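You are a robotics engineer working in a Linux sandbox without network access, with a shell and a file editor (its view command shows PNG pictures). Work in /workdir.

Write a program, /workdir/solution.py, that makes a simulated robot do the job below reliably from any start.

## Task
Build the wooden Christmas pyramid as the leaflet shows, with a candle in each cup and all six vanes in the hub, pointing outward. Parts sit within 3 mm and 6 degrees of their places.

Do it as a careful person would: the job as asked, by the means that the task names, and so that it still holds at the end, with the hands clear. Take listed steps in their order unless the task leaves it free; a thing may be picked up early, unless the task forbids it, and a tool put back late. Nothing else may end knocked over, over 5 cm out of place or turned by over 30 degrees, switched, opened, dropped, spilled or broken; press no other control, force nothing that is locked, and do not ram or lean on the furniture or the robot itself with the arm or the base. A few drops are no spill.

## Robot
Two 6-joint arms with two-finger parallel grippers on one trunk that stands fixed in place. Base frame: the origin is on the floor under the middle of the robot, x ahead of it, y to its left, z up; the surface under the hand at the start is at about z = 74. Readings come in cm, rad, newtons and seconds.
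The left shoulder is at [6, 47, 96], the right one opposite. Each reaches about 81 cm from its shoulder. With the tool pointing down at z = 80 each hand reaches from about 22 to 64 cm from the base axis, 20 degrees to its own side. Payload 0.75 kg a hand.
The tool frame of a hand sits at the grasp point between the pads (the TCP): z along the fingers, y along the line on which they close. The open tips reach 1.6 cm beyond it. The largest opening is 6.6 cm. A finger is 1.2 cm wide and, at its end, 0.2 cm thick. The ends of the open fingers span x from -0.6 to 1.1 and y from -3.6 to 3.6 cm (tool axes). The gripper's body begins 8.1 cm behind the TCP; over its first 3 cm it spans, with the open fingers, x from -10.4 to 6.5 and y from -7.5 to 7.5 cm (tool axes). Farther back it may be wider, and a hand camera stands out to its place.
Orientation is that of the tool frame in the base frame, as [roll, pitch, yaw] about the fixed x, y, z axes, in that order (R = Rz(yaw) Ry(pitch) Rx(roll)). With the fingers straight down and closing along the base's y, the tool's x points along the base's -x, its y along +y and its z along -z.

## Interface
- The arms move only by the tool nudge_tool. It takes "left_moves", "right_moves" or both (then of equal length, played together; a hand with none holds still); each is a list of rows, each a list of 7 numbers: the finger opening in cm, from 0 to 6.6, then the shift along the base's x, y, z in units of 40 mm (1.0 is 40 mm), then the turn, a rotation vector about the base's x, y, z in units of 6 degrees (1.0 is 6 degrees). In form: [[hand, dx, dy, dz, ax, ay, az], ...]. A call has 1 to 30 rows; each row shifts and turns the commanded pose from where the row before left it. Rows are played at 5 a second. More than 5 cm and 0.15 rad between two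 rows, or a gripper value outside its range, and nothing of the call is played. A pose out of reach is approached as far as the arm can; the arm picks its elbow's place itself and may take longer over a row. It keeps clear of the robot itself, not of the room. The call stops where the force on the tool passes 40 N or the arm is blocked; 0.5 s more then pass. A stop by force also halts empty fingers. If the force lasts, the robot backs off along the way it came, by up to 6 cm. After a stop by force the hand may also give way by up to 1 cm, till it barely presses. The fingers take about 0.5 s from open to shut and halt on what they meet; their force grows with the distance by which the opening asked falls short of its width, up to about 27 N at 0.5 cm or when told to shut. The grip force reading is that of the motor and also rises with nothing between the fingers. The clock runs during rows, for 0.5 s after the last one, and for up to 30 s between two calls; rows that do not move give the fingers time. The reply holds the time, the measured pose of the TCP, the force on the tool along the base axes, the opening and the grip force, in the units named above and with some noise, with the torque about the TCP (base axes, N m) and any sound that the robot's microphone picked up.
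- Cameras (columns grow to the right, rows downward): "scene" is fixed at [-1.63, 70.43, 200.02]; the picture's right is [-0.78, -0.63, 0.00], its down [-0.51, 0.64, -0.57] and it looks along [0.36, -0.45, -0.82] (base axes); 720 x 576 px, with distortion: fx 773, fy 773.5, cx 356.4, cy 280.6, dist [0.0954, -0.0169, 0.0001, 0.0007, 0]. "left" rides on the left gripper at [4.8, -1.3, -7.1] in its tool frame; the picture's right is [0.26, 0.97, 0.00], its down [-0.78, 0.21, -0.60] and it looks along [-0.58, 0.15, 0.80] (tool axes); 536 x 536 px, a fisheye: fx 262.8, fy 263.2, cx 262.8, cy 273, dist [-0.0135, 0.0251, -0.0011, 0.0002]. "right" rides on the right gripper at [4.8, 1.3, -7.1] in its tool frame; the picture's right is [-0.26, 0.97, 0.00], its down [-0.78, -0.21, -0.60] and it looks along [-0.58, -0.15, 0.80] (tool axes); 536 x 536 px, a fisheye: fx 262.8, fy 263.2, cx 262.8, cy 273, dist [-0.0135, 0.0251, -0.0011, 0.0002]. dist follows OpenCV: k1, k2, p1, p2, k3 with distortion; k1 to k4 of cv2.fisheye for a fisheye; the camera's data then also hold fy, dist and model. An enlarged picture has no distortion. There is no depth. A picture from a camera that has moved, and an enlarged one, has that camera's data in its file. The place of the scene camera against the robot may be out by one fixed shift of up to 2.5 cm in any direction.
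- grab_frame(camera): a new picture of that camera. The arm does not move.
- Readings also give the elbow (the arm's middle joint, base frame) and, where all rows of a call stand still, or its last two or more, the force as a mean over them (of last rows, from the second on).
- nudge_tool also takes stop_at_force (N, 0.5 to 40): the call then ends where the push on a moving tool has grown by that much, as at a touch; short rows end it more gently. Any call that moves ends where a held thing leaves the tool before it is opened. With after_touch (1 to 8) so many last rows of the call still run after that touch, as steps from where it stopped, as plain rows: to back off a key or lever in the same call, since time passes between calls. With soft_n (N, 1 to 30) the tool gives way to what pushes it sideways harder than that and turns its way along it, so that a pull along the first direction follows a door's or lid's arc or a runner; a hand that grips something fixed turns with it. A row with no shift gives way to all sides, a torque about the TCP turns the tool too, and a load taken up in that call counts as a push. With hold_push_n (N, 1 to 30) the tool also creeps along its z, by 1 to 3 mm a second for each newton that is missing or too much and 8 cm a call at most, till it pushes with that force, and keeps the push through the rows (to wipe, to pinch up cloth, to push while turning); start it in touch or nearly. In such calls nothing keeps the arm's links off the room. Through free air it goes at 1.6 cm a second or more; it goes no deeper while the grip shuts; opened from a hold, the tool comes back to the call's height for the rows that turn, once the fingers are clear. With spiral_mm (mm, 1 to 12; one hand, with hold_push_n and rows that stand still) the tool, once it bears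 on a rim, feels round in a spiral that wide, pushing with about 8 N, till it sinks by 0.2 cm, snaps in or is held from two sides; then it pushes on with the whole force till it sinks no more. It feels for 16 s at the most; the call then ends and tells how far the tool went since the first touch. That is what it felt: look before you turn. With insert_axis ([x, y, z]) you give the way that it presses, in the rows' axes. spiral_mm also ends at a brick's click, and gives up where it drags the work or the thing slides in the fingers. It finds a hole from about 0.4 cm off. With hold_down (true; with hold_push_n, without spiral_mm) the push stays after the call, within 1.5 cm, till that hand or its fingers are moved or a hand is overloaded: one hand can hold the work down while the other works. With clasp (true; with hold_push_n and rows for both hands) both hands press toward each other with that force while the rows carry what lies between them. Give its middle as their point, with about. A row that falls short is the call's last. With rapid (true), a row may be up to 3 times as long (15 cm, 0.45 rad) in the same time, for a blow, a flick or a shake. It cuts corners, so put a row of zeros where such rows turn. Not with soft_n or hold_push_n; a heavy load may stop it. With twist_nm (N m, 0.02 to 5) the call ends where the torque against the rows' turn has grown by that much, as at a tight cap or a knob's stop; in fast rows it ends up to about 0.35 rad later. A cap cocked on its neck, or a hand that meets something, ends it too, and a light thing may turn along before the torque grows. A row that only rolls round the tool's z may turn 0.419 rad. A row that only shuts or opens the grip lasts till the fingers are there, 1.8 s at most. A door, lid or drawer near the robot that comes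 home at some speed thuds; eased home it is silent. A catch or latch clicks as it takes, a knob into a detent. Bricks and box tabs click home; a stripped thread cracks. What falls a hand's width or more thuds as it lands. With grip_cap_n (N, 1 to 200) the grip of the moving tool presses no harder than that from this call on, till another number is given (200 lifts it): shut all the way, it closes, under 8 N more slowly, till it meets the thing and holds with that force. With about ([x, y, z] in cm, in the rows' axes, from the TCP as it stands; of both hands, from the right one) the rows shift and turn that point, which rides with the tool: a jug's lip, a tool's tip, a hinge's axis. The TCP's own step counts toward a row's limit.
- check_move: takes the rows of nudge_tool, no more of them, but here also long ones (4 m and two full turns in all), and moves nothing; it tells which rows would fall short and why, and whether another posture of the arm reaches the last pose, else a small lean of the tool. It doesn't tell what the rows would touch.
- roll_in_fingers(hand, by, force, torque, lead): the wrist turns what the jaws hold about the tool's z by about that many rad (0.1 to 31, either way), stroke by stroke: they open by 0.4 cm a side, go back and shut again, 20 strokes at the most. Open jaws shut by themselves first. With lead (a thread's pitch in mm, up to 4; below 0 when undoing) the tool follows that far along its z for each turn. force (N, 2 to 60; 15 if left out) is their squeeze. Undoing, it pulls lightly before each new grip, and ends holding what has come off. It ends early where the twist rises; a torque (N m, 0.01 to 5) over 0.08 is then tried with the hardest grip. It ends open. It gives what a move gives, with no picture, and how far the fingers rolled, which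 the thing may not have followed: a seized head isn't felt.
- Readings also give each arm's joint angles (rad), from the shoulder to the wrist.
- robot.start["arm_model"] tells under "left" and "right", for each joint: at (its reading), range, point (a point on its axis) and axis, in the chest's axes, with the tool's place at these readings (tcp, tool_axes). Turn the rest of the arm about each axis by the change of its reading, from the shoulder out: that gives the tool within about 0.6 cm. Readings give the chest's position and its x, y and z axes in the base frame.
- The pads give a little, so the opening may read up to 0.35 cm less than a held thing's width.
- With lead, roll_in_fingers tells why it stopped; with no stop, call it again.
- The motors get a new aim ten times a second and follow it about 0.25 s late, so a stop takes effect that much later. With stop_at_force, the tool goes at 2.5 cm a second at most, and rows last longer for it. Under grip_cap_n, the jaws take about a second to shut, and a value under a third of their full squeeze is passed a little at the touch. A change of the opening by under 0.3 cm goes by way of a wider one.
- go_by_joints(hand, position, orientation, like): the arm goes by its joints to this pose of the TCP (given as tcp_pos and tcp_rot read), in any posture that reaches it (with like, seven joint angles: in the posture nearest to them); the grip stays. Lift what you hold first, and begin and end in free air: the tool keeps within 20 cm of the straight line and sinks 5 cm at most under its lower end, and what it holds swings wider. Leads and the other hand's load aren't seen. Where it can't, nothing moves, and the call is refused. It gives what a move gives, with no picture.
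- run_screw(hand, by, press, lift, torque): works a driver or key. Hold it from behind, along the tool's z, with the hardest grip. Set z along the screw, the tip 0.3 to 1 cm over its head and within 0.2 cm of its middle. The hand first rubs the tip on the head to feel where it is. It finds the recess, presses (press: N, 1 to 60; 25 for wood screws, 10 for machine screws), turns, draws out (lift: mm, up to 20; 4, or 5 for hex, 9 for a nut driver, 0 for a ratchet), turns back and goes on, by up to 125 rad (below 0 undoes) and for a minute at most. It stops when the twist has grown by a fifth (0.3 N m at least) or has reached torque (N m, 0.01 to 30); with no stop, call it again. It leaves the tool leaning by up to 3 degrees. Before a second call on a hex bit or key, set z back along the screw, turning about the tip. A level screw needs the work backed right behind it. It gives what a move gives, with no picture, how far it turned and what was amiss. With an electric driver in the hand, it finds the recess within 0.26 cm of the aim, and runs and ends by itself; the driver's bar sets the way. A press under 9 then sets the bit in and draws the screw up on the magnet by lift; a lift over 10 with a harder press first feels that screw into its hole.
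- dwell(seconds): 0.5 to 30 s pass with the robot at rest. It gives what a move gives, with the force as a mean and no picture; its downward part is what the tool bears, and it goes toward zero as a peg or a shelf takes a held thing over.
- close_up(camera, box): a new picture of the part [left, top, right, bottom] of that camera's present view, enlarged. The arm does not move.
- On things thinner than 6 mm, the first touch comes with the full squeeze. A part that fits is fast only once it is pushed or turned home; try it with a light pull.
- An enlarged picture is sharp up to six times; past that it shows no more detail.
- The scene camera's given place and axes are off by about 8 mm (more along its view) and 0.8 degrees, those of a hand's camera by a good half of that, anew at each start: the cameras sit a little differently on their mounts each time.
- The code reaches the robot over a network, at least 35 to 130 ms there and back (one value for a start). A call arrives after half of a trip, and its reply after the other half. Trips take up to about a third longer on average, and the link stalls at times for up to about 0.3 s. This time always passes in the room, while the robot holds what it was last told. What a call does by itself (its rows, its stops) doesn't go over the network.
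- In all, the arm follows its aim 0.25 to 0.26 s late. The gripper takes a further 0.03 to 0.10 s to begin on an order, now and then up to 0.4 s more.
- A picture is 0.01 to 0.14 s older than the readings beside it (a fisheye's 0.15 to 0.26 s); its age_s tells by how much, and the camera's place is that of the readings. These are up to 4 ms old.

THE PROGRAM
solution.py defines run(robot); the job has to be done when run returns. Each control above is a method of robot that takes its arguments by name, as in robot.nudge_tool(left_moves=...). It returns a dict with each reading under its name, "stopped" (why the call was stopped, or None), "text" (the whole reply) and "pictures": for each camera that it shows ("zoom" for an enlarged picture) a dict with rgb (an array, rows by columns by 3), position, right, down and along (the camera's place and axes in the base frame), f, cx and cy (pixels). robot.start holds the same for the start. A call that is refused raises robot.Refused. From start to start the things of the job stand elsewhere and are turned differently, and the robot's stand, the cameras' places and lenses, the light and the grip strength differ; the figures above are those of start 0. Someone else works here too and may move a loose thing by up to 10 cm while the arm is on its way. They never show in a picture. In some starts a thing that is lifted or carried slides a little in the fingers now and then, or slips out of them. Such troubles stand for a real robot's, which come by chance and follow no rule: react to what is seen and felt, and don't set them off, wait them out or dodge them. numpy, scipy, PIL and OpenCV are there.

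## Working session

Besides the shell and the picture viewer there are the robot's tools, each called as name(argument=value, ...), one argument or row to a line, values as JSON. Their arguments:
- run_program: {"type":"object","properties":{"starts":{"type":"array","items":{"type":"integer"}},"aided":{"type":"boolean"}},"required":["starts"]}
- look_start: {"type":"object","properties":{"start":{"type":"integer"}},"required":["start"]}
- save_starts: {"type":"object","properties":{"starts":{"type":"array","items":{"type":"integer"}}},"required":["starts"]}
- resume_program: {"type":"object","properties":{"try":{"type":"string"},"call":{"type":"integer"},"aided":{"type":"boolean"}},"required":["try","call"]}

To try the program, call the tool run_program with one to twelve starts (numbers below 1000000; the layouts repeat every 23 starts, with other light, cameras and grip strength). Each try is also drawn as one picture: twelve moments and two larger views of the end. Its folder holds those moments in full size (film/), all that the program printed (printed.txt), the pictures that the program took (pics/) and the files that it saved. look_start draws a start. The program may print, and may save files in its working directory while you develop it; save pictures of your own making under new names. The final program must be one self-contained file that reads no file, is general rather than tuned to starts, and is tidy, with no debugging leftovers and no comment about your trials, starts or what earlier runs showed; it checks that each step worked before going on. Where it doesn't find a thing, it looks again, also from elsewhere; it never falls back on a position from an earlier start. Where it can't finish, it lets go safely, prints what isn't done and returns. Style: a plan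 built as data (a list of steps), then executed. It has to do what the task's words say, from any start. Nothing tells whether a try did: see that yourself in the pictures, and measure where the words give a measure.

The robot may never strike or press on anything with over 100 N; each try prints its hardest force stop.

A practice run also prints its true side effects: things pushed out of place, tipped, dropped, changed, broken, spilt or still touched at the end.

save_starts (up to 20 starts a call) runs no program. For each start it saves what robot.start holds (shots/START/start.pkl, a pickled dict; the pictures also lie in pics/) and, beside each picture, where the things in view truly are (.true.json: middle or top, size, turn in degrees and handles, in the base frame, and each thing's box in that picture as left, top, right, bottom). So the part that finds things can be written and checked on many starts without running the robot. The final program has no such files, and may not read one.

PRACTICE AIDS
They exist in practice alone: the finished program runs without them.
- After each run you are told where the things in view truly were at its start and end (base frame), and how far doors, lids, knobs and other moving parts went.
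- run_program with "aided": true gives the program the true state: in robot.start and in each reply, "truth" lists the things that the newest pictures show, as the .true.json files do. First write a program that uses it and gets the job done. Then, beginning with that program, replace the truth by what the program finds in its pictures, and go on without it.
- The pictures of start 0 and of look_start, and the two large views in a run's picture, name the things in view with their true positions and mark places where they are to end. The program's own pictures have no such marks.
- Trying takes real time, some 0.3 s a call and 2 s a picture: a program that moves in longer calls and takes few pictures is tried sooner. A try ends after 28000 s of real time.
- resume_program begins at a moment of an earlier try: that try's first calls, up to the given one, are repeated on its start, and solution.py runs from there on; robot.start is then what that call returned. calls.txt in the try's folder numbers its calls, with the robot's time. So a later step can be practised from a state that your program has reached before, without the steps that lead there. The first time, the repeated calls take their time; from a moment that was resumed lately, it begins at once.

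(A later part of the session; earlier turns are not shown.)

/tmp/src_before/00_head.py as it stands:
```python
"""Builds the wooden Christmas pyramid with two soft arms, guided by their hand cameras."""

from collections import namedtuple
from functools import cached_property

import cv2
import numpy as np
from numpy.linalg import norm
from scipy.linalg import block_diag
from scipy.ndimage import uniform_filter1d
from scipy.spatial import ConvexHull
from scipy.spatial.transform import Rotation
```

```bash
cd /workdir && cat src/85_shove* src/90_run*
```

```text
# ---------------------------------------------------------------- bringing things into reach

def reach(point):
    return min(norm((point - shoulder(hand))[:2]) for hand in SIDE)


def plan_shove(cell, movers, point, motion, length):
    """An arm and its tool poses that come down behind a point of the first mover and push it along; or None.

    The motion gives the movers' displacement for each share of the way, which is so many cm long.
    Where the arm can't reach behind a loose part, the fingertips come down on its far edge and drag it.
    """
    lead, step, tilts, options = 28, 0.25, np.arange(70) * DEG, []
    track = [place(motion(k * step / length), point) for k in range(-lead, int(length / step) + 1)]
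    before, after = [thing.body for thing in movers], [(movers[0].shape, motion(1) @ movers[0].T)]

    def easiest(hand, spot):
        x, y, _ = spot - shoulder(hand)
        heading = about_z(np.arctan2(y, x))
        tools = np.array([pose(heading @ about_y(np.pi - tilt), spot) for tilt in tilts]) @ pose(p=-FINGERTIP)
        costs = strain(hand, np.array([tools, pose(p=LIFT * Z) @ tools]), -0.02).max(0) + tilts ** 2
        costs -= slack(joints_for(hand, tools))
        return tools[costs.argmin()], costs.min()

    def last_clear(tools, bodies, margin):
        clear = (k for k in reversed(range(len(tools))) if clearance(finger_bodies(tools[k], 0), bodies, 1) > margin)
        return next(clear, 0)

    for arm in cell.arms.values():
        tools, costs = zip(*(easiest(arm.hand, spot) for spot in track))
        first, last = last_clear(tools[:lead], before, 0.45), last_clear(tools, after, 0)
        space = Space(arm, movers, False)
        if not movers[0].seat:
            first = max(first, np.isfinite(costs).argmax())
        if not arm.held and 0 < first < last and all(space.room(T, 0) > 0.1 for T in tools[first:last:3]):
            stroke = [*tools[first:last:2], tools[last], tools[last], tools[max(last - 3, first)]]
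            options.append((max(costs[first:]), arm, stroke))
    return next((option[1:] for option in sorted(options, key=lambda option: option[0]) if option[0] < np.inf), None)


def shove(arm, tools, thing):
    park(arm.partner)
    arm.opening, expected = 0.0, thing.T
    approach(arm, shifted(tools[0], LIFT * Z), thing)
    sight([arm], [thing])
    if apart(expected, thing.T) > 2:
        raise Setback(f"the {thing.kind} has moved")
    arm.glide(shifted(tools[0], 1.3 * Z), 0.6)
    clear = lower(arm, lambda h: shifted(tools[0], h * Z), lambda: -arm.miss(tools[0])[2], 0.2, 0.35)
    arm.follow([shifted(T, 0 if clear else (-arm.miss(tools[0])[2] - 0.3) * Z) for T in tools], False)
    arm.glide(shifted(tools[-1], LIFT * Z), 0.6)


def turned_seats(seats):
    """For each arm, the free slot that the least turn of the hub would bring to face it."""
    def facing(seat, hand):
        x, y, _ = unplace(seat.T, shoulder(hand)) + SLOTS[0][:3, 3]
        return seat._replace(spin=np.arctan2(y, x))

    nearest = [min((facing(seat, hand) for seat in seats), key=lambda seat: abs(seat.spin)) for hand in SIDE]
    return [seat for seat in nearest if abs(seat.spin) > 15 * DEG]


def turn_hub(cell, hub, spin):
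    """Turn the hub by pushing against the neck of a vane that is in it."""
    def motion(share):
        return pose(about_z(share * spin), hub.middle) @ pose(p=-hub.middle)

    vanes = [vane for vane in cell.all("vane") if vane.seat]
    for vane in sorted(vanes, key=lambda vane: reach(place(motion(0.5), vane.middle))):
        plan = plan_shove(cell, [vane, *vanes], place(vane.T, [3.8, 0, -0.5]), motion, 7.2 * abs(spin))
        if plan:
            shove(*plan, vane)
            hub.local = hub.local @ pose(about_z(spin))
            hub.loosen(0, [0.02, 0.02, 0.08], hub.T)
            sight(plan[:1], [vane, hub], np.vstack([place(thing.T, thing.shape.corners) for thing in (vane, hub)]))
            return
    raise Setback("no way to turn the hub")


def rake(cell, thing):
    """Push a part for which there is no grip to where it lies nearer and freer."""
    others, options = cell.bodies([thing]), []

    def room(shift):
        return clearance([(thing.shape, shifted(thing.T, shift))], others, 3.0)

    for shift in ring(40) * RANDOM.uniform(3, 9, (40, 1)):
        goal = thing.middle + shift
        if cell.inland(goal) > 8 and all(room(share * shift) > min(room(0), 0.3) - 0.1 for share in shares(1, 0.15)):
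            options.append((max(reach(goal) - 50, 0) - room(shift), shift))
    point = np.r_[thing.middle[:2], TABLE + max(headroom([thing.body]), 0) + 0.6]
    for _, shift in sorted(options, key=lambda option: option[0]):
        plan = plan_shove(cell, [thing], point, lambda share: pose(p=share * shift), norm(shift))
        if plan:
            shove(*plan, thing)
            thing.lay(shifted(thing.T, shift), 1.0)
            look_for(cell, thing)
            return
    raise Lost(thing)


def dragged(T, cup, shift):
    """The base's pose once its middle has been drawn by a shift; it swings round behind the cup that is pulled."""
    for _ in range(8):
        T = pose(about_z(np.cross(T[:3, :3] @ cup, shift / 8)[2] / BASE_RADIUS ** 2) @ T[:3, :3], T[:3, 3] + shift / 8)
    return T


def plan_slide(cell, cup, goal):
    """An arm, a grip and a hold on this cup with which the base can be drawn to the goal; or None."""
    base, options = cell.all("base")[0], []
    for arm, grip, T in product(cell.arms.values(), GRIPS["base"], SYMMETRIES["candle"]):
        hold = pose(p=cup) @ T @ grip.T
        tools = np.array([backed(at @ hold, distance) for at in (base.T, goal) for distance in (0, STANDOFF)])
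        options.append((strain(arm.hand, tools).max() + grip.cost, arm, grip, hold, tools))
    for cost, arm, grip, hold, tools in sorted(options, key=lambda option: option[0]):
        space = Space(arm, partner=False)
        if cost < np.inf and not arm.held and all(space.room(T, grip.gape) > need for T, need in zip(tools, (0.15, 2))):
            return arm, grip, hold, goal
    return None


def easier_stand(cell, part, choices, gain):
    """A short slide of the base that eases the hardest of the choices of seats by that gain; or None."""
    base = cell.all("base")[0]
    here, others = base.T, [thing.body for thing in cell.things if base not in thing.stack]

    def cost(T):
        base.local = T
        worst = max(Transfer(cell, part, seats).seating()[0] for seats in choices)
        base.local = here
        return min(worst, 6 + reach(T[:3, 3]) / 2)

    least, best = cost(here) - gain - base.nudges, None
    for distance, heading, cup in product((4.0, 8, 12), (180, 140, 220), CUPS):
        T = dragged(here, cup, gap(here, base.origin)[0] * [1, 1, 0] + distance * about_z(heading * DEG)[:, 0])
        price = 0.3 * (distance - 4.0) + 0.02 * max(reach(place(here, cup)) - 55, 0)
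        way = [(base.shape, blend(here, T, share)) for share in (0.3, 0.6, 1)]
        if least > price + 0.8 and cell.inland(T[:3, 3]) > 13 and clearance(way, others, 1.0) > 0.8:
            price += cost(T)
            plan = price < least and plan_slide(cell, cup, T)
            least, best = (price, plan) if plan else (least, best)
    return best


def slide_base(arm, grip, hold, goal):
    """Draw the base to a pose, aiming past it by as much as the soft joints give."""
    base, beyond = arm.cell.all("base")[0], np.zeros(3)
    park(arm.partner)
    close_on(arm, grip, base, hold)
    hold = inverse(base.T) @ arm.T
    base.nudges += 1
    try:
        for _ in range(4):
            if norm(arm.miss(goal @ hold)) > 0.35:
                arm.glide(shifted(goal @ hold, beyond), 0.3, False)
                beyond += 0.8 * arm.miss(goal @ hold) * [1, 1, 0]
    finally:
        base.lay(arm.T @ inverse(hold), 0.3)
        base.loosen(0, 0.1 * Z, pose(p=place(arm.T, PINCH)))
    let_go(arm, grip.gape)
    sight([arm], [base], jolt=2.0)


# ---------------------------------------------------------------- working through the plan

PATIENCE = 50


def plan_step(cell, step):
    """A part for a step, and the legs of its way if there is one."""
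    seats, loose = free_seats(cell, step), [thing for thing in cell.all(step.part) if not thing.seat]
    if not seats or not loose:
        wanted = [under for thing in cell.kit if thing.kind in (step.host, step.part) for under in thing.stack]
        raise Lost(next(thing for thing in wanted if not thing.found))
    loose = [thing for thing in loose if thing.grip] or [thing for thing in loose if thing.handled] or loose
    loose.sort(key=lambda thing: len(thing.failures) - clearance([thing.body], cell.bodies([thing]), 5.0) / 3)
    if step.host == "base":
        seats = [max(seats, key=lambda seat: seat.T[0, 3])]
    elif len(seats) < len(SLOTS) and not loose[0].grip:
        seats += turned_seats(seats)
    for thing in loose * 2:
        legs = Transfer(cell, thing, seats).solve()
        if legs:
            return thing, legs
    return loose[0], []


def advance(cell, step):
    """Do the next leg of a step, or what has to come before it."""
    thing, legs = plan_step(cell, step)
    seats, slide = free_seats(cell, step), None
    if step.part == "candle" and not (thing.grip and legs):
        slide = easier_stand(cell, thing, [[seat] for seat in seats], 0.6)
    elif not legs:
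        slide = easier_stand(cell, thing, [seats], 10)
    if slide:
        slide_base(*slide)
    elif legs and legs[-1].target.spin:
        turn_hub(cell, legs[-1].target.host, np.clip(legs[-1].target.spin, -75 * DEG, 75 * DEG))
    elif legs:
        ACTIONS[legs[0].action](legs[0], thing)
    elif thing.grip:
        put_aside(thing.parent)
    elif thing.parent:
        raise Lost(thing)
    else:
        rake(cell, thing)


def undone(cell):
    """The steps whose parts are not in their seats."""
    seated, steps = [thing.kind for thing in cell.kit if thing.seat and thing.found], []
    for step in PLAN:
        if step.part in seated:
            seated.remove(step.part)
        else:
            steps.append(step)
    return steps


def free_hands(cell):
    """Take the hands away from what they touch; give the part that has slipped out of one, if any."""
    fallen = None
    for arm in sorted(cell.arms.values(), key=lambda arm: bool(arm.held)):
        thing = arm.held
        if thing:
            arm.jaws(0)
        if thing and arm.width < EMPTY:
            fallen, thing.grip = thing, None
            thing.lay(on_table(thing.shape, thing.T), 2.0)
        if arm.held:
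            lift_clear(arm, 0)
        elif Space(arm).room(arm.T, arm.width) < 0.5:
            let_go(arm, arm.opening)
    return fallen


def find_in_hand(thing):
    """Look from two sides at a part that has shifted in the fingers; if that doesn't find it, lay it down."""
    arm = thing.parent
    for jolt in (1.5, 3.0, 5.0):
        go_and_watch(arm.partner, place(thing.T, thing.shape.cloud[::9] * 1.2), others=[arm.camera.T[:3, 3]])
        points = place(thing.T, thing.shape.middle + 1.5 * (thing.shape.corners - thing.shape.middle))
        marks = [arm.cell.track(thing, arm.cell.picture(eye, points), jolt) or 0 for eye in (arm.partner, arm)]
        if max(marks) > 0.65:
            return
    put_aside(arm)


def back_off(arm):
    """Draw a blocked arm back; give the thing that it most likely met."""
    others = [thing for thing in arm.cell.things if not thing.grip]
    nearest = min(others, key=lambda thing: clearance(arm.bodies, [thing.body], 20.0))
    space, retreats = Space(arm), (shifted(arm.T, LIFT * Z), backed(arm.T, LIFT), arm.T)
    arm.glide(max(retreats, key=lambda T: space.room(T, arm.width, arm.cargo, 1.0)), 0.6)
    return nearest.stack[-1]


def recover(cell, setback):
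    lost = free_hands(cell) or getattr(setback, "thing", None)
    if isinstance(setback, Blocked) and not lost:
        lost = back_off(setback.arm)
    if isinstance(setback, Proud):
        press_home(cell, setback.thing)
    elif lost and lost.grip:
        find_in_hand(lost)
    elif lost:
        look_for(cell, lost)


def build(cell):
    """Do the steps in their order and look the result over; give up on a step that keeps failing."""
    setback, effort = None, Counter()
    while max(effort.values(), default=0) < PATIENCE:
        steps = undone(cell)
        effort[len(steps)] += 1
        try:
            if setback:
                recover(cell, setback)
                setback = None
            elif steps:
                advance(cell, steps[0])
            else:
                inspect(cell)
                return
        except (Setback, cell.robot.Refused, ValueError) as trouble:
            print("Setback:", trouble)
            setback = trouble


def withdraw(cell):
    """Lay down whatever is still held and take both hands out of the way."""
    for arm in sorted(cell.arms.values(), key=lambda arm: not arm.held) * 3:
        with suppress(Setback, cell.robot.Refused):
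            free_hands(cell)
            if arm.held:
                put_aside(arm)
            park(arm)


def report(cell):
    faults = [step.name for step in undone(cell)]
    faults += [f"{thing.kind} pushed fully home" for thing in cell.things if thing.seat and not thing.seat.holds(thing)]
    print("Not done: " + ", ".join(faults) if faults else "The pyramid is built.")


def run(robot):
    cell = Cell(robot)
    try:
        for _ in range(3):
            with suppress(Setback):
                survey(cell)
            if cell.things:
                build(cell)
                break
    finally:
        withdraw(cell)
        report(cell)
```

```bash
cd /workdir && cat src/00_head.py src/10_geometry.py src/20_shape.py src/30_parts.py src/32_steps.py
```

```text
"""Builds the wooden Christmas pyramid with two soft arms, guided by their hand cameras.

PLAN lists the leaflet's steps. The robot first surveys the table and fits models of the parts to its pictures;
one Kalman filter holds the places of all things together with the errors of the arms and the cameras.
For each step it plans a chain of grips, carries the part to its seat, inserts it while the other hand watches,
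and checks that it sits right. After a setback it frees its hands, looks again and plans anew.
"""

from collections import Counter, namedtuple
from contextlib import suppress
from functools import cached_property
from itertools import product

import cv2
import numpy as np
from numpy.linalg import norm
from scipy.linalg import block_diag
from scipy.ndimage import uniform_filter1d
from scipy.spatial import ConvexHull
from scipy.spatial.transform import Rotation

# ---------------------------------------------------------------- geometry (cm, rad)

X, Y, Z = np.eye(3)
DEG = np.pi / 180
TABLE = 74.0
RANDOM = np.random.default_rng(0)


def unit(v):
    v = np.asarray(v, float)
    return v / (np.sqrt((v * v).sum(-1, keepdims=True)) + 1e-12)


def turn(vector):
    return cv2.Rodrigues(np.asarray(vector, float))[0]


def turn_vector(R):
    return Rotation.from_matrix(R).as_rotvec()


def turn_onto(a, b):
    """The smallest rotation that takes the direction a to the direction b."""
    axis = np.cross(a, b)
    if norm(axis) < 1e-9:
        return np.eye(3) if a @ b > 0 else turn(np.pi * unit(np.cross(a, [0.3, 0.8, 0.5])))
    return turn(unit(axis) * np.arctan2(norm(axis), a @ b))


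def angle(a, b):
    return float(np.arccos(np.clip(unit(a) @ unit(b), -1, 1)))


def pose(R=None, p=(0, 0, 0)):
    T = np.eye(4)
    if R is not None:
        T[:3, :3] = R
    T[:3, 3] = p
    return T


def inverse(T):
    return pose(T[:3, :3].T, -T[:3, 3] @ T[:3, :3])


def shifted(T, shift):
    return pose(T[:3, :3], T[:3, 3] + shift)


def place(T, points):
    return np.asarray(points, float) @ T[:3, :3].T + T[:3, 3]


def unplace(T, points):
    return (np.asarray(points, float) - T[:3, 3]) @ T[:3, :3]


def twist(v):
    return pose(turn(v[3:]), v[:3])


def is_turned(T):
    return T.trace() < 3.99


def gap(A, B):
    """Shift and rotation vector from pose A to pose B, in the outer axes."""
    return B[:3, 3] - A[:3, 3], turn_vector(B[:3, :3] @ A[:3, :3].T)


def blend(A, B, share):
    shift, spin = gap(A, B)
    return pose(turn(spin * share) @ A[:3, :3], A[:3, 3] + shift * share)


def ring(count, phase=0.0):
    a = (np.arange(count) + phase) * 2 * np.pi / count
    return np.c_[np.cos(a), np.sin(a), 0 * a]


def shares(length, spacing, least=1):
    count = max(least, int(round(length / spacing)))
    return (np.arange(count) + 0.5) / count


def ramp(value, low, high):
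    return np.clip((value - low) / (high - low), 0, 1)


# ---------------------------------------------------------------- shapes

PALE, DARK, RED, GREEN, BRASS, BLACK, PAPER, BLUE, HOLE = range(9)


class Shape:
    """A rigid body as edges to look for, surface points and convex solids."""

    def __init__(self):
        self.edges, self.limbs, self.skin, self.hulls = [], [], [], []
        self.portable, self.rocking, self.play = False, 0.002, np.full(3, 0.0003)

    def edge(self, points, along, first, second, colour, bevel=0.0):
        """Edge points between two faces, given by their normals."""
        ones = np.ones((len(points), 1))
        self.edges.append(np.hstack([points, ones * along, ones * first, ones * second, ones * colour, ones * bevel]))

    def line(self, a, b, first, second, colour, bevel=0.0):
        length = norm(b - a)
        points = a + shares(length, 0.2 + length / 25, 2)[:, None] * (b - a)
        self.edge(points, unit(b - a), first, second, colour, bevel)

    def cover(self, points, normals, colour):
        ones = np.ones((len(points), 1))
        self.skin.append(np.hstack([points, ones * normals, ones * colour]))

    def turned(self, profile, colour, at=(0, 0, 0)):
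        """A lathe part; the profile lists (radius, height) from the foot up."""
        path = np.array([(0, profile[0][1]), *profile, (0, profile[-1][1])], float)
        steps = np.diff(path, axis=0)
        normals = unit(steps[:, ::-1] * [1, -1])
        run = []
        for i, (r, z) in enumerate(profile):
            a, b = normals[i], normals[i + 1]
            bend = np.arctan2(a[0] * b[1] - a[1] * b[0], a @ b)
            if abs(bend) > 0.6:
                out = ring(int(16 + 7 * r))
                self.edge(at + r * out + z * Z, np.cross(Z, out), a[0] * out + a[1] * Z, b[0] * out + b[1] * Z, colour)
            run.append(at + r * ring(24 if r > 3 else 10) + z * Z)
            if bend < -0.01 or i == len(profile) - 1:
                if np.ptp(np.vstack(run)[:, 2]) > 0.05:
                    self.hulls.append(np.vstack(run))
                run = run[-1:]
        for start, step, n in zip(path, steps, normals):
            if abs(n[0]) > 0.5 and norm(step) > 0.25:
                for r, z in start + shares(norm(step), 0.25 + norm(step) / 25)[:, None] * step:
                    self.limbs.append([[*(at + z * Z), r, *n, colour]])
            for r, z in start + shares(norm(step), 0.7 + norm(step) / 15)[:, None] * step:
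                out = ring(int(5 + 4 * r), z)
                self.cover(at + r * out + z * Z, n[0] * out + n[1] * Z, colour)
        return self

    def prism(self, outline, low, high, colour, T=np.eye(4), bevel=0.0):
        """A convex outline, listed anticlockwise, drawn up from low to high."""
        flat = np.array(outline, float)
        foot, top = (place(T, np.c_[flat, np.full(len(flat), z)]) for z in (low, high))
        up = T[:3, 2]
        sides = unit(np.cross(np.roll(foot, -1, 0) - foot, up))
        for i, side in enumerate(sides):
            j = (i + 1) % len(flat)
            self.line(foot[i], foot[j], side, -up, colour, bevel)
            self.line(top[i], top[j], side, up, colour, bevel)
            self.line(foot[i], top[i], sides[i - 1], side, colour, bevel)
            for s in shares(high - low, 0.7):
                spread = shares(norm(foot[j] - foot[i]), 0.9)[:, None] * (foot[j] - foot[i])
                self.cover(foot[i] + spread + s * (high - low) * up, side, colour)
        size = np.ptp(flat, axis=0)
        grid = np.meshgrid(*(flat[:, k].min() + size[k] * shares(size[k], 0.45 + size[k] / 30) for k in (0, 1)))
        face = place(T, np.c_[grid[0].ravel(), grid[1].ravel(), np.full(grid[0].size, low)])
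        face = face[(face @ sides.T < (foot * sides).sum(1)).all(1)]
        self.cover(face, -up, colour)
        self.cover(face + (high - low) * up, up, colour)
        self.hulls.append(np.vstack([foot, top]))
        return self

    def box(self, low, high, colour, bevel=0.0):
        outline = [(low[0], low[1]), (high[0], low[1]), (high[0], high[1]), (low[0], high[1])]
        return self.prism(outline, low[2], high[2], colour, bevel=bevel)

    def bore(self, at, radius, facing=Z):
        out = ring(16)
        self.edge(at + radius * out, np.cross(Z, out), facing, -out, HOLE)
        return self

    def slot(self, T, length, width):
        corners = place(T, np.array([(-1, -1, 0), (1, -1, 0), (1, 1, 0), (-1, 1, 0)]) * [length / 2, width / 2, 0])
        for a, b in zip(corners, np.roll(corners, -1, 0)):
            self.line(a, b, Z, unit(np.cross(Z, b - a)), HOLE)
        return self

    def done(self):
        self.edges, self.skin = np.vstack(self.edges), np.vstack(self.skin)
        self.limbs = np.vstack(self.limbs) if self.limbs else np.zeros((0, 7))
        self.round = len(self.limbs) > 0
        self.solids = [np.unique(ConvexHull(h).equations.round(4) + 0.0, axis=0) for h in self.hulls]
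        self.planes, self.splits = np.vstack(self.solids), np.cumsum([len(s) for s in self.solids])[:-1]
        self.colour, self.plain = int(self.skin[0, 6]), np.ptp(self.skin[:, 6]) == 0
        self.middles = np.array([(h.min(0) + h.max(0)) / 2 for h in self.hulls])
        self.radii = np.array([norm(h - m, axis=1).max() for h, m in zip(self.hulls, self.middles)])
        self.corners = np.vstack(self.hulls)
        self.low, self.high = self.corners.min(0), self.corners.max(0)
        self.middle = (self.low + self.high) / 2
        self.radius = norm(self.corners - self.middle, axis=1).max()
        cloud = np.vstack([self.corners, self.edges[:, :3], self.skin[:, :3]])
        self.cloud = cloud[np.unique(np.round(cloud / (0.3 + self.radius / 22)), axis=0, return_index=True)[1]]
        return self

    @cached_property
    def rests(self):
        """The poses in which the body can lie on the table, upright first."""
        if not self.portable:
            return [pose(p=TABLE * Z)]
        weights = [ConvexHull(h).volume for h in self.hulls]
        centre = np.average([h.mean(0) for h in self.hulls], axis=0, weights=weights)
        faces = ConvexHull(self.corners).equations
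        found = {}
        for *down, offset in faces[np.argsort(faces[:, 2])]:
            height = -offset - centre @ down
            if (faces[:, :3] @ (centre + height * np.array(down)) + faces[:, 3]).max() < 1e-6:
                found.setdefault(round(height, 1), pose(turn_onto(np.array(down), -Z), (TABLE - offset) * Z))
        return [T for k, (height, T) in enumerate(found.items()) if k == 0 or height < min(found) + 2.5]

    def hides(self, eye, points, margin):
        """Which points lie behind or inside the body, seen from the eye."""
        hidden = np.zeros(len(points), bool)
        rays = points - eye
        to = self.middles - eye
        near = (to * to).sum(1) - (unit(rays) @ to.T) ** 2 < (self.radii + max(margin, 0)) ** 2
        for k in np.flatnonzero(near.any(0)):
            pick = np.flatnonzero(near[:, k] & ~hidden)
            planes = self.solids[k]
            rate = rays[pick] @ planes[:, :3].T + 1e-12
            cut = (margin - planes[:, :3] @ eye - planes[:, 3]) / rate
            enter = np.where(rate < 0, cut, 0).max(1, initial=0)
            hidden[pick] = enter < np.where(rate > 0, cut, 1).min(1, initial=1)
        return hidden

    def beyond(self, points):
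        """How far each point lies outside the bounding box."""
        return np.maximum(points - self.high, self.low - points).max(-1)

    def distances(self, points):
        """A lower bound of each point's distance from the body; below zero inside."""
        heights = self.planes[:, :3] @ points.T + self.planes[:, 3:]
        return np.min([part.max(0) for part in np.split(heights, self.splits)], axis=0)

    def distance(self, points, limit):
        points = points[self.beyond(points) < limit]
        return min(limit, self.distances(points).min()) if len(points) else limit

    def outline(self, eye):
        """Edge points that face the eye: place, direction, outward side, colour, whether on the silhouette."""
        P, along, first, second = (self.edges[:, k:k + 3] for k in (0, 3, 6, 9))
        colour, bevel = self.edges[:, 12], self.edges[:, 13:]
        view = unit(eye - P)
        a, b = (first * view).sum(1), (second * view).sum(1)
        hole = colour == HOLE
        side = unit(np.cross(view, along))
        side *= np.sign((side * np.where(hole[:, None], second, first + second)).sum(1, keepdims=True) + 1e-9)
        rim = (np.minimum(a, b) < 0) & ~hole
        keep = np.where(hole, a > 0.15, (np.maximum(a, b) > 0) & (rim | (np.minimum(a, b) > 0.2)))
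        keep &= np.abs((along * view).sum(1)) < 0.97
        core = (first + second) / (1 + (first * second).sum(1, keepdims=True))
        P = P + bevel * (np.where(rim[:, None], side, unit(core)) - core)
        centre, r, nr, nz = self.limbs[:, :3], *self.limbs[:, 3:6].T
        to = eye - centre
        cosine = (nr * r - nz * to[:, 2]) / (nr * np.hypot(to[:, 0], to[:, 1]) + 1e-9)
        found = [(P[keep], along[keep], side[keep], colour[keep], rim[keep])]
        keep = np.abs(cosine) < 0.9
        for way in (-1, 1):
            a = np.arctan2(to[:, 1], to[:, 0]) + way * np.arccos(np.clip(cosine, -1, 1))
            out = np.c_[np.cos(a), np.sin(a), 0 * a]
            limb = (centre + r[:, None] * out, nr[:, None] * Z - nz[:, None] * out,
                    nr[:, None] * out + nz[:, None] * Z, self.limbs[:, 6], keep)
            found.append([v[keep] for v in limb])
        return [np.concatenate(v) for v in zip(*found)]


# ---------------------------------------------------------------- the kit

KIT = ["base", "leaflet", "fir", "crossbar", "spindle", "rack", "holder",
       *["candle"] * 4, "hub", "stand", *["vane"] * 6]
BASE_RADIUS = 10.97
CUPS = 9.2 * ring(4, 0.5)
CUP_FLOOR, CUP_RIM = 2.2, 3.7
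POST_X, POST_SHOULDER, POST_TOP = 6.4, 16.5, 18.1
SPINDLE_LENGTH, CAROUSEL_TOP = 19.8, 2.4
HUB_TOP, HUB_BORE, TAB = 2.2, 2.75, 1.9
SLOTS = [pose(turn(Z * k * 60 * DEG)) @ pose(p=[3.4, 0, HUB_TOP]) for k in range(6)]
RACK_SLOTS = [pose(turn(Z * 90 * DEG), [x, 0, 2.6]) for x in np.arange(-12.5, 13, 5)]
CANDLE_HOLES = [pose(p=[x, 0, 0.5]) for x in (-6, -2, 2, 6)]
HOMES = {"candle": ("holder", CANDLE_HOLES),
         "vane": ("rack", [slot @ pose(turn(Z * way)) for slot in RACK_SLOTS for way in (0, np.pi)])}
BLADE = pose(turn(X * 32 * DEG), [0, 0, 0.9])


def make_shapes():
    base = Shape().turned([(BASE_RADIUS, 0), (BASE_RADIUS, 1.35), (10.49, 2.2)], DARK)
    for at in CUPS:
        base.turned([(1.43, 2.24), (1.43, 2.32), (1.04, 2.32), (1.04, CUP_RIM)], BRASS, at).bore(at + CUP_RIM * Z, 0.72)
    for x in (-POST_X, POST_X):
        base.turned([(0.89, 2.2), (0.89, 4), (0.65, 4.7), (0.85, 7), (0.65, 14), (0.89, 15), (0.89, POST_SHOULDER),
                     (0.39, POST_SHOULDER), (0.39, 17.96), (0.26, POST_TOP)], PALE, x * X)
    base.turned([(1.075, 2.2), (1.075, CUP_RIM)], BRASS).bore(CUP_RIM * Z, 0.515)
    candle = Shape().turned([(0.59, 0), (0.69, 0.12), (0.69, 6.4), (0.2, 7.2)], RED)
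    spindle = Shape().turned([(0.36, 0), (0.49, 0.14), (0.49, 1.6), (4.79, 1.6), (4.79, CAROUSEL_TOP),
                              (0.49, CAROUSEL_TOP), (0.49, 19.66), (0.36, SPINDLE_LENGTH)], PALE)
    fir = Shape().turned([(2.6, 0), (2.6, 0.88), (1.98, 2), (2.2, 2), (2.2, 2.88), (1.62, 4), (1.8, 4), (1.8, 4.88),
                          (1.18, 6), (1.3, 6), (1.3, 6.88), (0.7, 8)], GREEN).bore(8 * Z, 0.56).bore(0 * Z, 0.6, -Z)
    bar = Shape().box([-8, -1.3, 0], [8, 1.3, 1.2], RED)
    for x, radius in ((-POST_X, 0.45), (0, 0.57), (POST_X, 0.45)):
        bar.bore(x * X + 1.2 * Z, radius)
    hub = Shape().turned([(4.6, 0), (4.6, 2.11), (4.5, HUB_TOP), (1.09, HUB_TOP), (1.09, 4.58), (0.4, 5.2)], DARK)
    for slot in SLOTS:
        hub.slot(slot, 1.46, 0.47)
    vane = Shape().box([-0.9, -0.585, 0], [1.5, 0.585, 1.6], PALE, 0.06)
    vane.box([-0.7, -0.18, -TAB], [0.7, 0.18, 0], PALE, 0.05)
    half = [(1.49, 0.55), (7.39, 2.1), (8.91, 1.43), (9.2, 1.0)]
    vane.prism([(x, -y) for x, y in half] + half[::-1], -0.13, 0.13, PALE, BLADE, 0.04)
    rack = Shape().box([-14.5, -2, 0], [14.5, 2, 0.5], PALE, 0.05)
    rack.box([-14.5, -1.75, 0.5], [14.5, 1.75, 2.6], PALE, 0.05)
    for slot in RACK_SLOTS:
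        rack.slot(slot, 1.55, 0.5)
    holder = Shape().box([-8.5, -2.2, 0], [8.5, 2.2, 2], PALE)
    for hole in CANDLE_HOLES:
        holder.bore(hole[:3, 3] + 1.5 * Z, 0.82)
    stand = Shape().box([-3.5, -3.5, 0], [3.5, 3.5, 2], PALE).bore(2 * Z, 0.62)
    propped = pose(turn(-Y * 61.5 * DEG), 0.2 * Z)
    leaflet = Shape().prism([(0, -21), (29.7, -21), (29.7, 21), (0, 21)], 0, 0.1, PAPER, propped)
    leaflet.skin = [skin[(skin[:, 2] < 4) & (skin[:, 5] > -0.1)] for skin in leaflet.skin]
    easel = [(0.2, 0), (18, 0), (18, 0.3), (12, 21)]
    leaflet.hulls.append(np.array([(x, y, z) for x, z in easel for y in (-20.9, 20.9)]))
    shapes = dict(base=base, candle=candle, spindle=spindle, fir=fir, crossbar=bar, hub=hub, vane=vane,
                  rack=rack, holder=holder, stand=stand, leaflet=leaflet)
    for part in (candle, spindle, fir, bar, hub, vane):
        part.portable = True
    spindle.rocking = vane.rocking = 0.02
    hub.play, vane.play, candle.play = np.array([0.015, 0.015, 0.04]), np.full(3, 0.015), np.full(3, 0.003)
    return {kind: shape.done() for kind, shape in shapes.items()}


SHAPES = make_shapes()
# ---------------------------------------------------------------- the leaflet's steps

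Step = namedtuple("Step", "name part host places mouths")
CUP_SEATS = [pose(p=cup + CUP_FLOOR * Z) for cup in CUPS]
PLAN = [
    *[Step(f"candle {k + 1} in a cup", "candle", "base", CUP_SEATS, [CUP_RIM - CUP_FLOOR]) for k in range(4)],
    Step("spindle in the bearing", "spindle", "base", [pose(p=CUP_FLOOR * Z)], [14.6, CUP_RIM - CUP_FLOOR]),
    Step("fir over the spindle", "fir", "base", [pose(p=(CUP_FLOOR + CAROUSEL_TOP) * Z)],
         [SPINDLE_LENGTH - CAROUSEL_TOP]),
    Step("crossbar on the posts", "crossbar", "base", [pose(p=POST_SHOULDER * Z)],
         [CUP_FLOOR + SPINDLE_LENGTH - POST_SHOULDER, POST_TOP - POST_SHOULDER]),
    Step("hub on the spindle", "hub", "base", [pose(p=(CUP_FLOOR + SPINDLE_LENGTH - HUB_BORE) * Z)], [HUB_BORE]),
    *[Step(f"vane {k + 1} in the hub", "vane", "hub", SLOTS, [TAB]) for k in range(6)],
]


class Seat(namedtuple("Seat", "host local mouths spin", defaults=[0.0])):
    """A part's place on its host, once that is turned by spin.

    The mouths are the heights above it at which the part, on its way down, enters something or goes over it.
    """

    @property
    def T(self):
        return self.host.T @ pose(about_z(self.spin)) @ self.local

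    def holds(self, thing, height=0.28, degrees=6.0):
        """Whether the thing is in this seat, and neither higher nor more tilted than that."""
        there = inverse(self.T) @ thing.T
        spin = 0 if thing.shape.round else min(angle(there[:3, 0], T[:3, 0]) for T in SYMMETRIES[thing.kind])
        engaged = norm(there[:2, 3]) < 0.8 and spin < 15 * DEG
        return engaged and -0.8 < there[2, 3] < height and angle(there[:3, 2], Z) < degrees * DEG


def free_seats(cell, step):
    taken = [thing.seat.local for thing in cell.all(step.part) if thing.seat]
    return [Seat(host, local, step.mouths) for host in cell.all(step.host) for local in step.places
            if not any(local is T for T in taken)]
```

```bash
cd /workdir && cat src/40_view.py src/45_belief.py src/55_arm.py
```

```text
# ---------------------------------------------------------------- pictures

LENS_RIM, PALM_RIM = 1.03, 0.6
FINGER_TINT = np.array([1.08, 1.0, 0.92])


def likeness(rgb):
    """How well colours match each material, along a new last axis."""
    level = np.log(rgb + np.float32(8))
    rg, gb, light = level[..., 0] - level[..., 1], level[..., 1] - level[..., 2], rgb.max(-1)
    return np.stack([
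        ramp(rg + gb, 0.12, 0.28) * ramp(rg + 0.4 * gb, 0.05, 0.13) * ramp(gb - rg, -0.2, -0.05),
        ramp(rg, 0.03, 0.15) * ramp(rg - gb, 0.85, 0.6) * ramp(gb - rg, 0.3, 0.1),
        ramp(rg - gb, 0.22, 0.45) * ramp(rg, 0.22, 0.42),
        ramp(gb - rg, 0.2, 0.4) * ramp(rg, -0.02, -0.12),
        ramp(gb - rg, 0.1, 0.3) * ramp(gb, 0.35, 0.6) * ramp(rg, -0.15, -0.05),
        ramp(light, 100, 70) * ramp(np.abs(rg) + np.abs(gb), 0.5, 0.3),
        ramp(light, 100, 140) * ramp(rg + gb, -0.1, 0) * ramp(rg + gb, 0.6, 0.45),
        ramp(rg + gb, -0.04, -0.12) * ramp(gb, 0.08, 0.03) * ramp(light, 60, 90),
        np.ones_like(rg)], -1)


class View:
    """One picture with its lens and, once situated, the place of its camera."""

    def __init__(self, picture, balance=1.0):
        self.arm = self.readings = self.T = self.robot = None
        self.rgb = cv2.GaussianBlur(np.asarray(picture["rgb"], np.float32), (0, 0), 0.7) * np.float32(balance)
        self.size = np.array(self.rgb.shape[1::-1])
        self.focal = np.array([picture["f"], picture.get("fy", picture["f"])])
        self.centre = np.array([picture["cx"], picture["cy"]])
        self.fisheye = picture.get("model") == "fisheye"
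        self.dist = picture.get("dist")

    @cached_property
    def materials(self):
        return np.moveaxis(likeness(self.rgb) * 255, -1, 0).astype(np.uint8)

    def project(self, points):
        """Pixels of points in the camera's axes."""
        flat, depth, k = points[..., :2], points[..., 2:], self.dist
        if self.fisheye:
            r = norm(flat, axis=-1, keepdims=True) + 1e-9
            a = np.arctan2(r, depth)
            flat = flat / r * a * np.polyval([*k[3::-1], 1], np.minimum(a * a, 2.5))
        else:
            flat = flat / np.maximum(depth, 0.01)
            if k is not None:
                r2 = np.minimum((flat * flat).sum(-1, keepdims=True), 1.5)
                skew = np.array([k[3], k[2]])
                flat = flat * (1 + k[0] * r2 + k[1] * r2 * r2 + 2 * (flat @ skew)[..., None]) + r2 * skew
        return flat * self.focal + self.centre

    def holds(self, pixels, border=3):
        inside = ((pixels > border) & (pixels < self.size - 1 - border)).all(-1)
        if self.fisheye:
            angles = (pixels - self.centre) / self.focal
            inside &= (norm(angles, axis=-1) < LENS_RIM) & (angles[..., 1] < PALM_RIM)
        return inside

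    def uncovered(self, bodies):
        """The pixels that show none of the bodies."""
        mask = np.ones(self.size[::-1], np.uint8)
        for shape, T in bodies:
            for hull in shape.hulls:
                if len(hull) <= 16:
                    hull = (hull[:, None] + hull).reshape(-1, 3) / 2
                points = place(inverse(self.T) @ T, hull)
                points = points[points[:, 2] > 0.15 * norm(points, axis=1)]
                if len(points):
                    outline = cv2.convexHull(self.project(points).round().astype(np.int32))
                    cv2.polylines(cv2.fillConvexPoly(mask, outline, 0), [outline], True, 0, 3)
        return mask > 0

    def white_balance(self, fingers):
        """Colour gains that take out most of the cast that shows on the black fingers."""
        pixels = np.argwhere(~self.uncovered(fingers))
        cast = np.median(self.rgb[tuple(pixels[self.holds(pixels[:, ::-1])].T)], axis=0) / FINGER_TINT + 1
        return np.clip(cast.mean() / cast, 0.8, 1.25) ** 0.7

    def votes(self, points, colour, mask):
        """How well the colour shows at each point, and whether the point is in view and on the mask."""
        pixels = self.project(unplace(self.T, points).astype(np.float32))
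        u, v = np.moveaxis(np.clip(pixels + 0.5, 0, self.size - 1).astype(int), -1, 0)
        seen = self.holds(pixels) & mask[v, u]
        return seen * self.materials[colour][v, u] / 255, seen

    def sample(self, pixels):
        flat = pixels.reshape(len(pixels), -1, 2).astype(np.float32)
        found = cv2.remap(self.rgb, flat, None, cv2.INTER_LINEAR, borderMode=cv2.BORDER_REPLICATE)
        return found.reshape(*pixels.shape[:-1], 3)

    def frames(self, points, along, side):
        """Pixel, outward normal in the picture and pixels per cm for edge points in the camera's axes."""
        pixels = self.project(points)
        normals = unit(self.project(points + 1e-3 * along) - pixels)[:, ::-1] * [1, -1]
        scale = ((self.project(points + 1e-3 * side) - pixels) * normals).sum(1) * 1e3
        return pixels, normals * np.sign(scale)[:, None], np.abs(scale)

    def edges_near(self, pixels, normals, colour, rim, reach):
        """The likeliest edges on each normal: their offsets in pixels and their weights."""
        steps = np.arange(-reach - 5, reach + 6)
        lines = pixels[:, None] + steps[:, None] * normals[:, None]
        beside = (normals[:, ::-1] * [1, -1])[:, None, None] * np.array([-2.5, -0.8, 0.8, 2.5])[:, None]
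        strips = self.sample(lines[:, :, None] + beside)
        profile = strips.mean(2)
        level = uniform_filter1d(profile, 13, axis=1, mode="nearest")[:, 1:-1] + 14

        def contrast(change):
            grey = change.mean(-1, keepdims=True)
            return np.sqrt(grey[..., 0] ** 2 + 3 * ((change - grey) ** 2).sum(-1))

        change = profile[:, 2:] - profile[:, :-2]
        level = level[:, 4:-4]
        before, power, after = (contrast(change[:, 4 + k:change.shape[1] - 4 + k] / level) for k in (-1, 0, 1))
        askew = contrast((strips[:, 5:-5, 3] - strips[:, 5:-5, 0]) / level) / 2.5
        match = likeness(profile)[np.arange(len(pixels)), :, colour]
        inner, outer = match[:, 2:-8], match[:, 8:-2]
        match = np.where(rim[:, None], inner * (1 - 0.5 * outer), 0.6 * np.minimum(inner, outer))
        match = np.where(colour[:, None] == HOLE, change[:, 4:-4].sum(-1) < 0, match)
        weight = (0.06 + match) * power ** 2 / (power ** 2 + 0.008) * ramp(askew / (power + 1e-6), 0.7, 0.3)
        weight *= (power > before) & (power >= after) & (power > 0.03)
        offset = steps[5:-5] + np.clip((after - before) / (2 * (2 * power - before - after) + 1e-6), -0.5, 0.5)
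        best = np.argsort(-weight, axis=1)[:, :4]
        return np.take_along_axis(offset, best, 1), np.take_along_axis(weight, best, 1)


# ---------------------------------------------------------------- one estimate of arms, cameras and things

def adjoint(T):
    R = T[:3, :3]
    return np.block([[R, np.cross(T[:3, 3], R.T).T], [0 * R, R]])


def spread(shift, spin, R=np.eye(3)):
    """A pose covariance from deviations along and about the outer axes, in the axes R."""
    axes = np.kron(np.eye(2), R)
    return axes.T @ np.diag(np.r_[np.ones(3) * shift, np.ones(3) * spin] ** 2) @ axes


class Belief:
    """A Kalman filter over a tree of nodes, each of which rides on its parent."""

    def __init__(self):
        self.nodes, self.cov = [], np.zeros((0, 0))

    def add(self, node, cov):
        node.slots = slice(len(self.cov), len(self.cov) + len(cov))
        self.cov = block_diag(self.cov, cov)
        self.nodes.append(node)

    def rates(self, node, other=None):
        """How each error moves the node against the other one, in the node's axes."""
        rates = np.zeros((6, len(self.cov)))
        for link, sign in ((node, 1), (other, -1)):
            while link is not None:
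                rates[:, link.slots] += sign * link.rates()
                link = link.parent
        return adjoint(inverse(node.T)) @ rates

    def fade(self, slots, keep, cov):
        self.cov[slots] *= keep
        self.cov[:, slots] *= keep
        self.cov[slots, slots] += cov

    def correct(self, rates, before, after, change):
        gain = np.linalg.solve(before, rates @ self.cov).T
        self.cov -= gain @ (before - after) @ gain.T
        self.cov = (self.cov + self.cov.T) / 2
        step = gain @ change
        for node in self.nodes:
            node.correct(step[node.slots])


class Frame:
    def __init__(self, belief, parent, local, cov):
        self.belief, self.parent, self.local = belief, parent, local
        belief.add(self, cov)

    @property
    def T(self):
        return self.local if self.parent is None else self.parent.T @ self.local

    def rates(self):
        return adjoint(self.T)

    def correct(self, step):
        self.local = self.local @ twist(step)

    def doubt(self, shift, spin, about):
        """The covariance of shifts along and turns about the axes of another pose."""
        between = adjoint(inverse(self.T) @ about)
        return between @ spread(shift, spin) @ between.T

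    def loosen(self, shift, spin, about):
        self.belief.fade(self.slots, 1, self.doubt(shift, spin, about))

    def put(self, parent, T, shift, spin, about):
        """Forget the old place: the frame now rides on the parent, at about T."""
        self.parent, self.local = parent, T if parent is None else inverse(parent.T) @ T
        self.belief.fade(self.slots, 0, self.doubt(shift, spin, about))


class Thing(Frame):
    def __init__(self, belief, kind):
        super().__init__(belief, None, np.eye(4), np.eye(6))
        self.kind, self.shape = kind, SHAPES[kind]
        self.found, self.handled, self.failures, self.nudges = False, False, [], 0
        self.origin = self.seat = self.grip = None

    @property
    def stack(self):
        """The thing and those on which it rides."""
        return [self] + (self.parent.stack if isinstance(self.parent, Thing) else [])

    @property
    def body(self):
        return self.shape, self.T

    @property
    def middle(self):
        return place(self.T, self.shape.middle)

    def slacken(self):
        """Allow for what the thing may have crept since it was last seen."""
        if self.grip:
            self.loosen(0.01, 0.004, self.parent.T @ pose(p=PINCH))
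        elif self.parent:
            self.loosen(self.shape.play[0] + 0.002, self.shape.play, self.T)
        else:
            self.loosen([0.05, 0.05, 0], 0.003 * Z, pose(p=self.middle))

    def upset(self):
        """The covariance of the sudden shifts that the thing may suffer."""
        if self.grip:
            return self.doubt([0.4, 0.1, 0.4], [0.05, 0.15, 0.05], self.parent.T @ pose(p=PINCH))
        if self.parent:
            return self.doubt([0.02, 0.02, 0.3], 4 * self.shape.play, self.T)
        return self.doubt([0.5, 0.5, 0.05], [0.01, 0.01, 0.15], pose(p=self.middle))

    def lay(self, T, doubt):
        """The thing is loose, at about T; unless it leans on something, the table settles its height and tilt."""
        shape, flat, self.seat = self.shape, on_table(self.shape, T), None
        spin, middle = min(2 * doubt / shape.radius, 0.15), pose(p=place(T, shape.middle))
        if not shape.portable or abs(headroom([(shape, T)])) < 0.25 and angle(flat[:3, 2], T[:3, 2]) < 0.06:
            self.put(None, flat, [doubt, doubt, 0.01], [shape.rocking, shape.rocking, spin], middle)
        else:
            self.put(None, T, doubt, spin, middle)


# ---------------------------------------------------------------- fitting a shape's edges to pictures

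Fit = namedtuple("Fit", "T change cov quality seen")


def edges_in_view(shape, T, view, blockers):
    eye = unplace(T, view.T[:3, 3])
    points, along, side, colour, rim = shape.outline(eye)
    C = inverse(view.T) @ T
    pixels, normals, scale = view.frames(place(C, points), along @ C[:3, :3].T, side @ C[:3, :3].T)
    probes = points + 0.03 * side + 0.06 * unit(eye - points)
    keep = ~shape.hides(eye, probes, -0.015)
    whole = keep.sum()
    keep &= view.holds(pixels)
    blockers = blockers + [body for body in view.robot if body[0] is not shape]
    keep[keep] = ~concealed(blockers, view.T[:3, 3], place(T, (probes + np.outer(colour == HOLE, 0.2 * Z))[keep]))
    if shape.plain:
        rim[rim & keep] = ~shape.hides(eye, 3 * probes[rim & keep] - 2 * eye + 0.3 * side[rim & keep], 0)
    rates = scale[:, None] * np.c_[side, np.cross(points, side)]
    share = keep.sum() / np.clip(whole, 1, 200)
    return [v[keep] for v in (pixels, normals, colour.astype(int), rim, scale, rates)], share


def settle_on_edges(rates, offsets, weights, noise, stiffness, so_far, steps, widths):
    """Pull each trial step onto the edges with a narrowing tolerance and keep the best one."""
    trust = min(1.0, 60 / len(rates))
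    products = (rates[:, :, None] * rates[:, None]).reshape(-1, 36)
    for width in widths:
        variance = noise ** 2 + width ** 2
        misses = (offsets - (steps @ rates.T)[..., None]).astype(np.float32)
        votes = weights * np.exp(-np.minimum(misses ** 2 / (2 * variance[:, None]).astype(np.float32), 30))
        support = votes.sum(-1)
        pull = trust / (support + 0.1) / variance
        normal = stiffness + ((support * pull) @ products).reshape(-1, 6, 6)
        worth = trust * np.log1p(support / 0.1).sum(1) - 0.5 * ((steps + so_far) @ stiffness * (steps + so_far)).sum(1)
        force = ((votes * offsets).sum(-1) * pull) @ rates - stiffness @ so_far
        steps = np.linalg.solve(normal, force[..., None])[..., 0]
    best = worth.argmax()
    return steps[best], np.linalg.inv(normal[best]), support[best]


def fit(shape, start, cov, views, blockers):
    """The pose near start that lays the shape's edges on those in the views; None if too little shows."""
    T, change, doubt, stiffness = start, np.zeros(6), cov, np.linalg.inv(cov)
    for stage in range(5):
        parts, seen, widest = [], 0, 0
        for view in views:
            (pixels, normals, colour, rim, scale, rates), share = edges_in_view(shape, T, view, blockers)
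            if len(pixels) >= 8:
                reach = int(min(3 * np.sqrt(np.percentile((rates @ doubt * rates).sum(1), 90)) + 4, 48))
                parts.append((rates, *view.edges_near(pixels, normals, colour, rim, reach), scale, rim))
                seen, widest = max(seen, share), max(widest, reach)
        if not parts:
            return None
        rates, offsets, weights, scale, rim = map(np.concatenate, zip(*parts))
        steps = np.zeros((1, 6))
        if stage < 2 and widest > 7:
            steps = np.vstack([steps, 1.2 * RANDOM.multivariate_normal(np.zeros(6), doubt, widest, method="eigh")])
        widths = np.r_[np.geomspace(widest / 5, 0.7, 7), 0.5]
        step, after, support = settle_on_edges(rates, offsets, weights, np.hypot(0.6, 0.015 * scale), stiffness,
                                               change, steps, widths)
        T = T @ twist(step)
        change = np.r_[gap(np.eye(4), inverse(start) @ T)]
        doubt = 2 * after + 0.02 * np.outer(step, step) + (0.04 * cov if stage == 0 else 0)
        if np.abs(rates @ step).max() < 2.5:
            break
    return Fit(T, change, after, np.average(np.minimum(support / 0.25, 1), weights=0.3 + 0.7 * rim), seen)


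# ---------------------------------------------------------------- driving an arm

class Setback(Exception):
    """A step did not work out; it may be tried again."""


class Blocked(Setback):
    """An arm could not finish a move."""

    def __init__(self, arm, why):
        super().__init__(f"the {arm.hand} arm {why}")
        self.arm = arm


class Arm:
    """One arm: the errors of its readings, and moves that make up for its sag and friction."""

    PLAY = np.array([4.2, 12.3, 7.5, 1.7, 1.3, 3.6]) * 1e-3
    GIVE = np.array([8.0, 2.8, 3.1, 15.0, 14.0, 30.0]) * 1e-3
    WOBBLE = spread(0.06, 0.002)

    def __init__(self, cell, hand):
        self.cell, self.hand, self.parent = cell, hand, None
        self.errors = np.zeros(19)
        self.offsets, self.bending, self.footing, self.wobble = np.split(self.errors, [6, 10, 13])
        deviations = np.r_[0.02, 0.02, 0.02, 0.03, 0.03, 0.045, 0.002, 0.003, 0.01, 0.01, 0.3, 0.3, 0.4]
        cell.belief.add(self, block_diag(np.diag(deviations ** 2), self.WOBBLE))
        self.camera = Frame(cell.belief, self, MOUNTS[hand], spread([0.28, 0.28, 0.55], 0.006))
        self.q, self.opening = None, WIDE
        self.read(cell.robot.start)
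        self.lens = View(cell.robot.start["pictures"][hand])
        self.lens.T = self.camera.T
        self.balance = self.lens.white_balance(finger_bodies(self.T, self.width))
        self.aim = forward(hand, self.q - self.GIVE * gravity(hand, self.q))

    def read(self, reply):
        hand = self.hand
        q = np.delete(reply[hand + "_joint angles"], 2)
        told = pose(Rotation.from_euler("xyz", reply[hand + "_tcp_rot"]).as_matrix(), reply[hand + "_tcp_pos"])
        J = jacobian(hand, q)[:3]
        q = q + J.T @ np.linalg.solve(J @ J.T + 100 * np.eye(3), told[:3, 3] - forward(hand, q)[:3, 3])
        if self.q is not None:
            keep = np.exp(-max(norm(q - self.q) - 0.003, 0))
            self.wobble *= keep
            self.cell.belief.fade(slice(self.slots.stop - 6, self.slots.stop), keep, (1 - keep ** 2) * self.WOBBLE)
        self.q, self.load, self.width = q, gravity(hand, q), reply[hand + "_gripper_width"]
        self.correct(0)

    def correct(self, step):
        self.errors += step
        bent = self.q + self.offsets + np.r_[0, self.bending, 0] * self.load
        T, self.pivots, self.axes = chain(self.hand, bent)
        self.T = shifted(T, self.footing) @ twist(self.wobble)

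    def rates(self):
        screws = np.vstack([np.cross(self.pivots + self.footing, self.axes).T, self.axes.T])
        return np.hstack([screws, (screws * self.load)[:, 1:5], np.eye(6, 3), adjoint(self.T)])

    def readings_for(self, T):
        """The joint readings at which the tool truly has this pose."""
        q = joints_for(self.hand, shifted(T @ inverse(twist(self.wobble)), -self.footing)) - self.offsets
        return q - np.r_[0, self.bending, 0] * gravity(self.hand, q)

    @property
    def held(self):
        return next((thing for thing in self.cell.kit if thing.parent is self), None)

    @property
    def cargo(self):
        """The held part's shape and its pose in the tool's axes, if there is one."""
        return self.held and (self.held.shape, self.held.local)

    @property
    def partner(self):
        return self.cell.arms[OTHER[self.hand]]

    @property
    def bodies(self):
        return arm_bodies(self.hand, self.T, self.width)

    def send(self, aims):
        """Play commanded poses as rows; tell why the robot stopped, if it did."""
        rows, last = [], self.aim
        for aim in aims:
            shift, spin = gap(last, aim)
            count = int(max(norm(shift) / 4.8, norm(spin) / 0.145)) + 1
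            row = [float(v) for v in (self.opening, *shift / count / 4, *spin / count / (6 * DEG))]
            rows += [row] * count
            last = aim
        for first in range(0, len(rows), 30):
            reply = self.cell.call("nudge_tool", **{self.hand + "_moves": rows[first:first + 30]})
            self.aim = forward(self.hand, self.q)
            if reply["stopped"]:
                return reply["stopped"]
            if "out of reach" in reply["text"] and apart(self.aim, last) > 8:
                raise Setback(f"the {self.hand} arm fell short")
        self.aim = last
        return None

    def follow(self, poses, free=True):
        """Go through true tool poses. In free air, what is left over corrects the next move."""
        aims, last, lead = [], self.q, np.zeros(6)
        for T in poses:
            q = self.readings_for(T)
            lead = np.clip(lead + (q - last) / 0.001, -1, 1)
            command = q + lead * self.PLAY - self.GIVE * gravity(self.hand, q)
            aims.append(forward(self.hand, command))
            last = q
        stopped = self.send(aims + aims[-1:])
        if stopped:
            raise Blocked(self, stopped)
        if free:
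            miss = last - self.q
            self.aim = forward(self.hand, command - (0.5 + 0.45 * ramp(np.abs(miss), 0.004, 0.012)) * miss)

    def glide(self, T, pace=1.0, free=True):
        """A straight move, at so many cm a row."""
        shift, spin = gap(self.T, T)
        count = int(max(norm(shift), 25 * norm(spin)) / pace) + 1
        self.follow([blend(self.T, T, k / count) for k in range(1, count + 1)], free)

    def miss(self, T, point=PINCH):
        return place(T, point) - place(self.T, point)

    def settle(self, T, within):
        """Correct until the fingertips are that near their place."""
        for _ in range(6):
            miss = self.miss(T)
            if norm(miss * [1, 1, 0.5]) < within and norm(gap(self.T, T)[1]) < 0.02:
                break
            self.glide(T)
            if norm(miss) > 0.7 and norm(self.miss(T) - miss) < 0.1:
                raise Blocked(self, "has met something")

    def jaws(self, opening):
        self.opening = float(np.clip(opening, 0, WIDE))
        if self.send([self.aim] * 3):
            self.send([self.aim] * 3)
```

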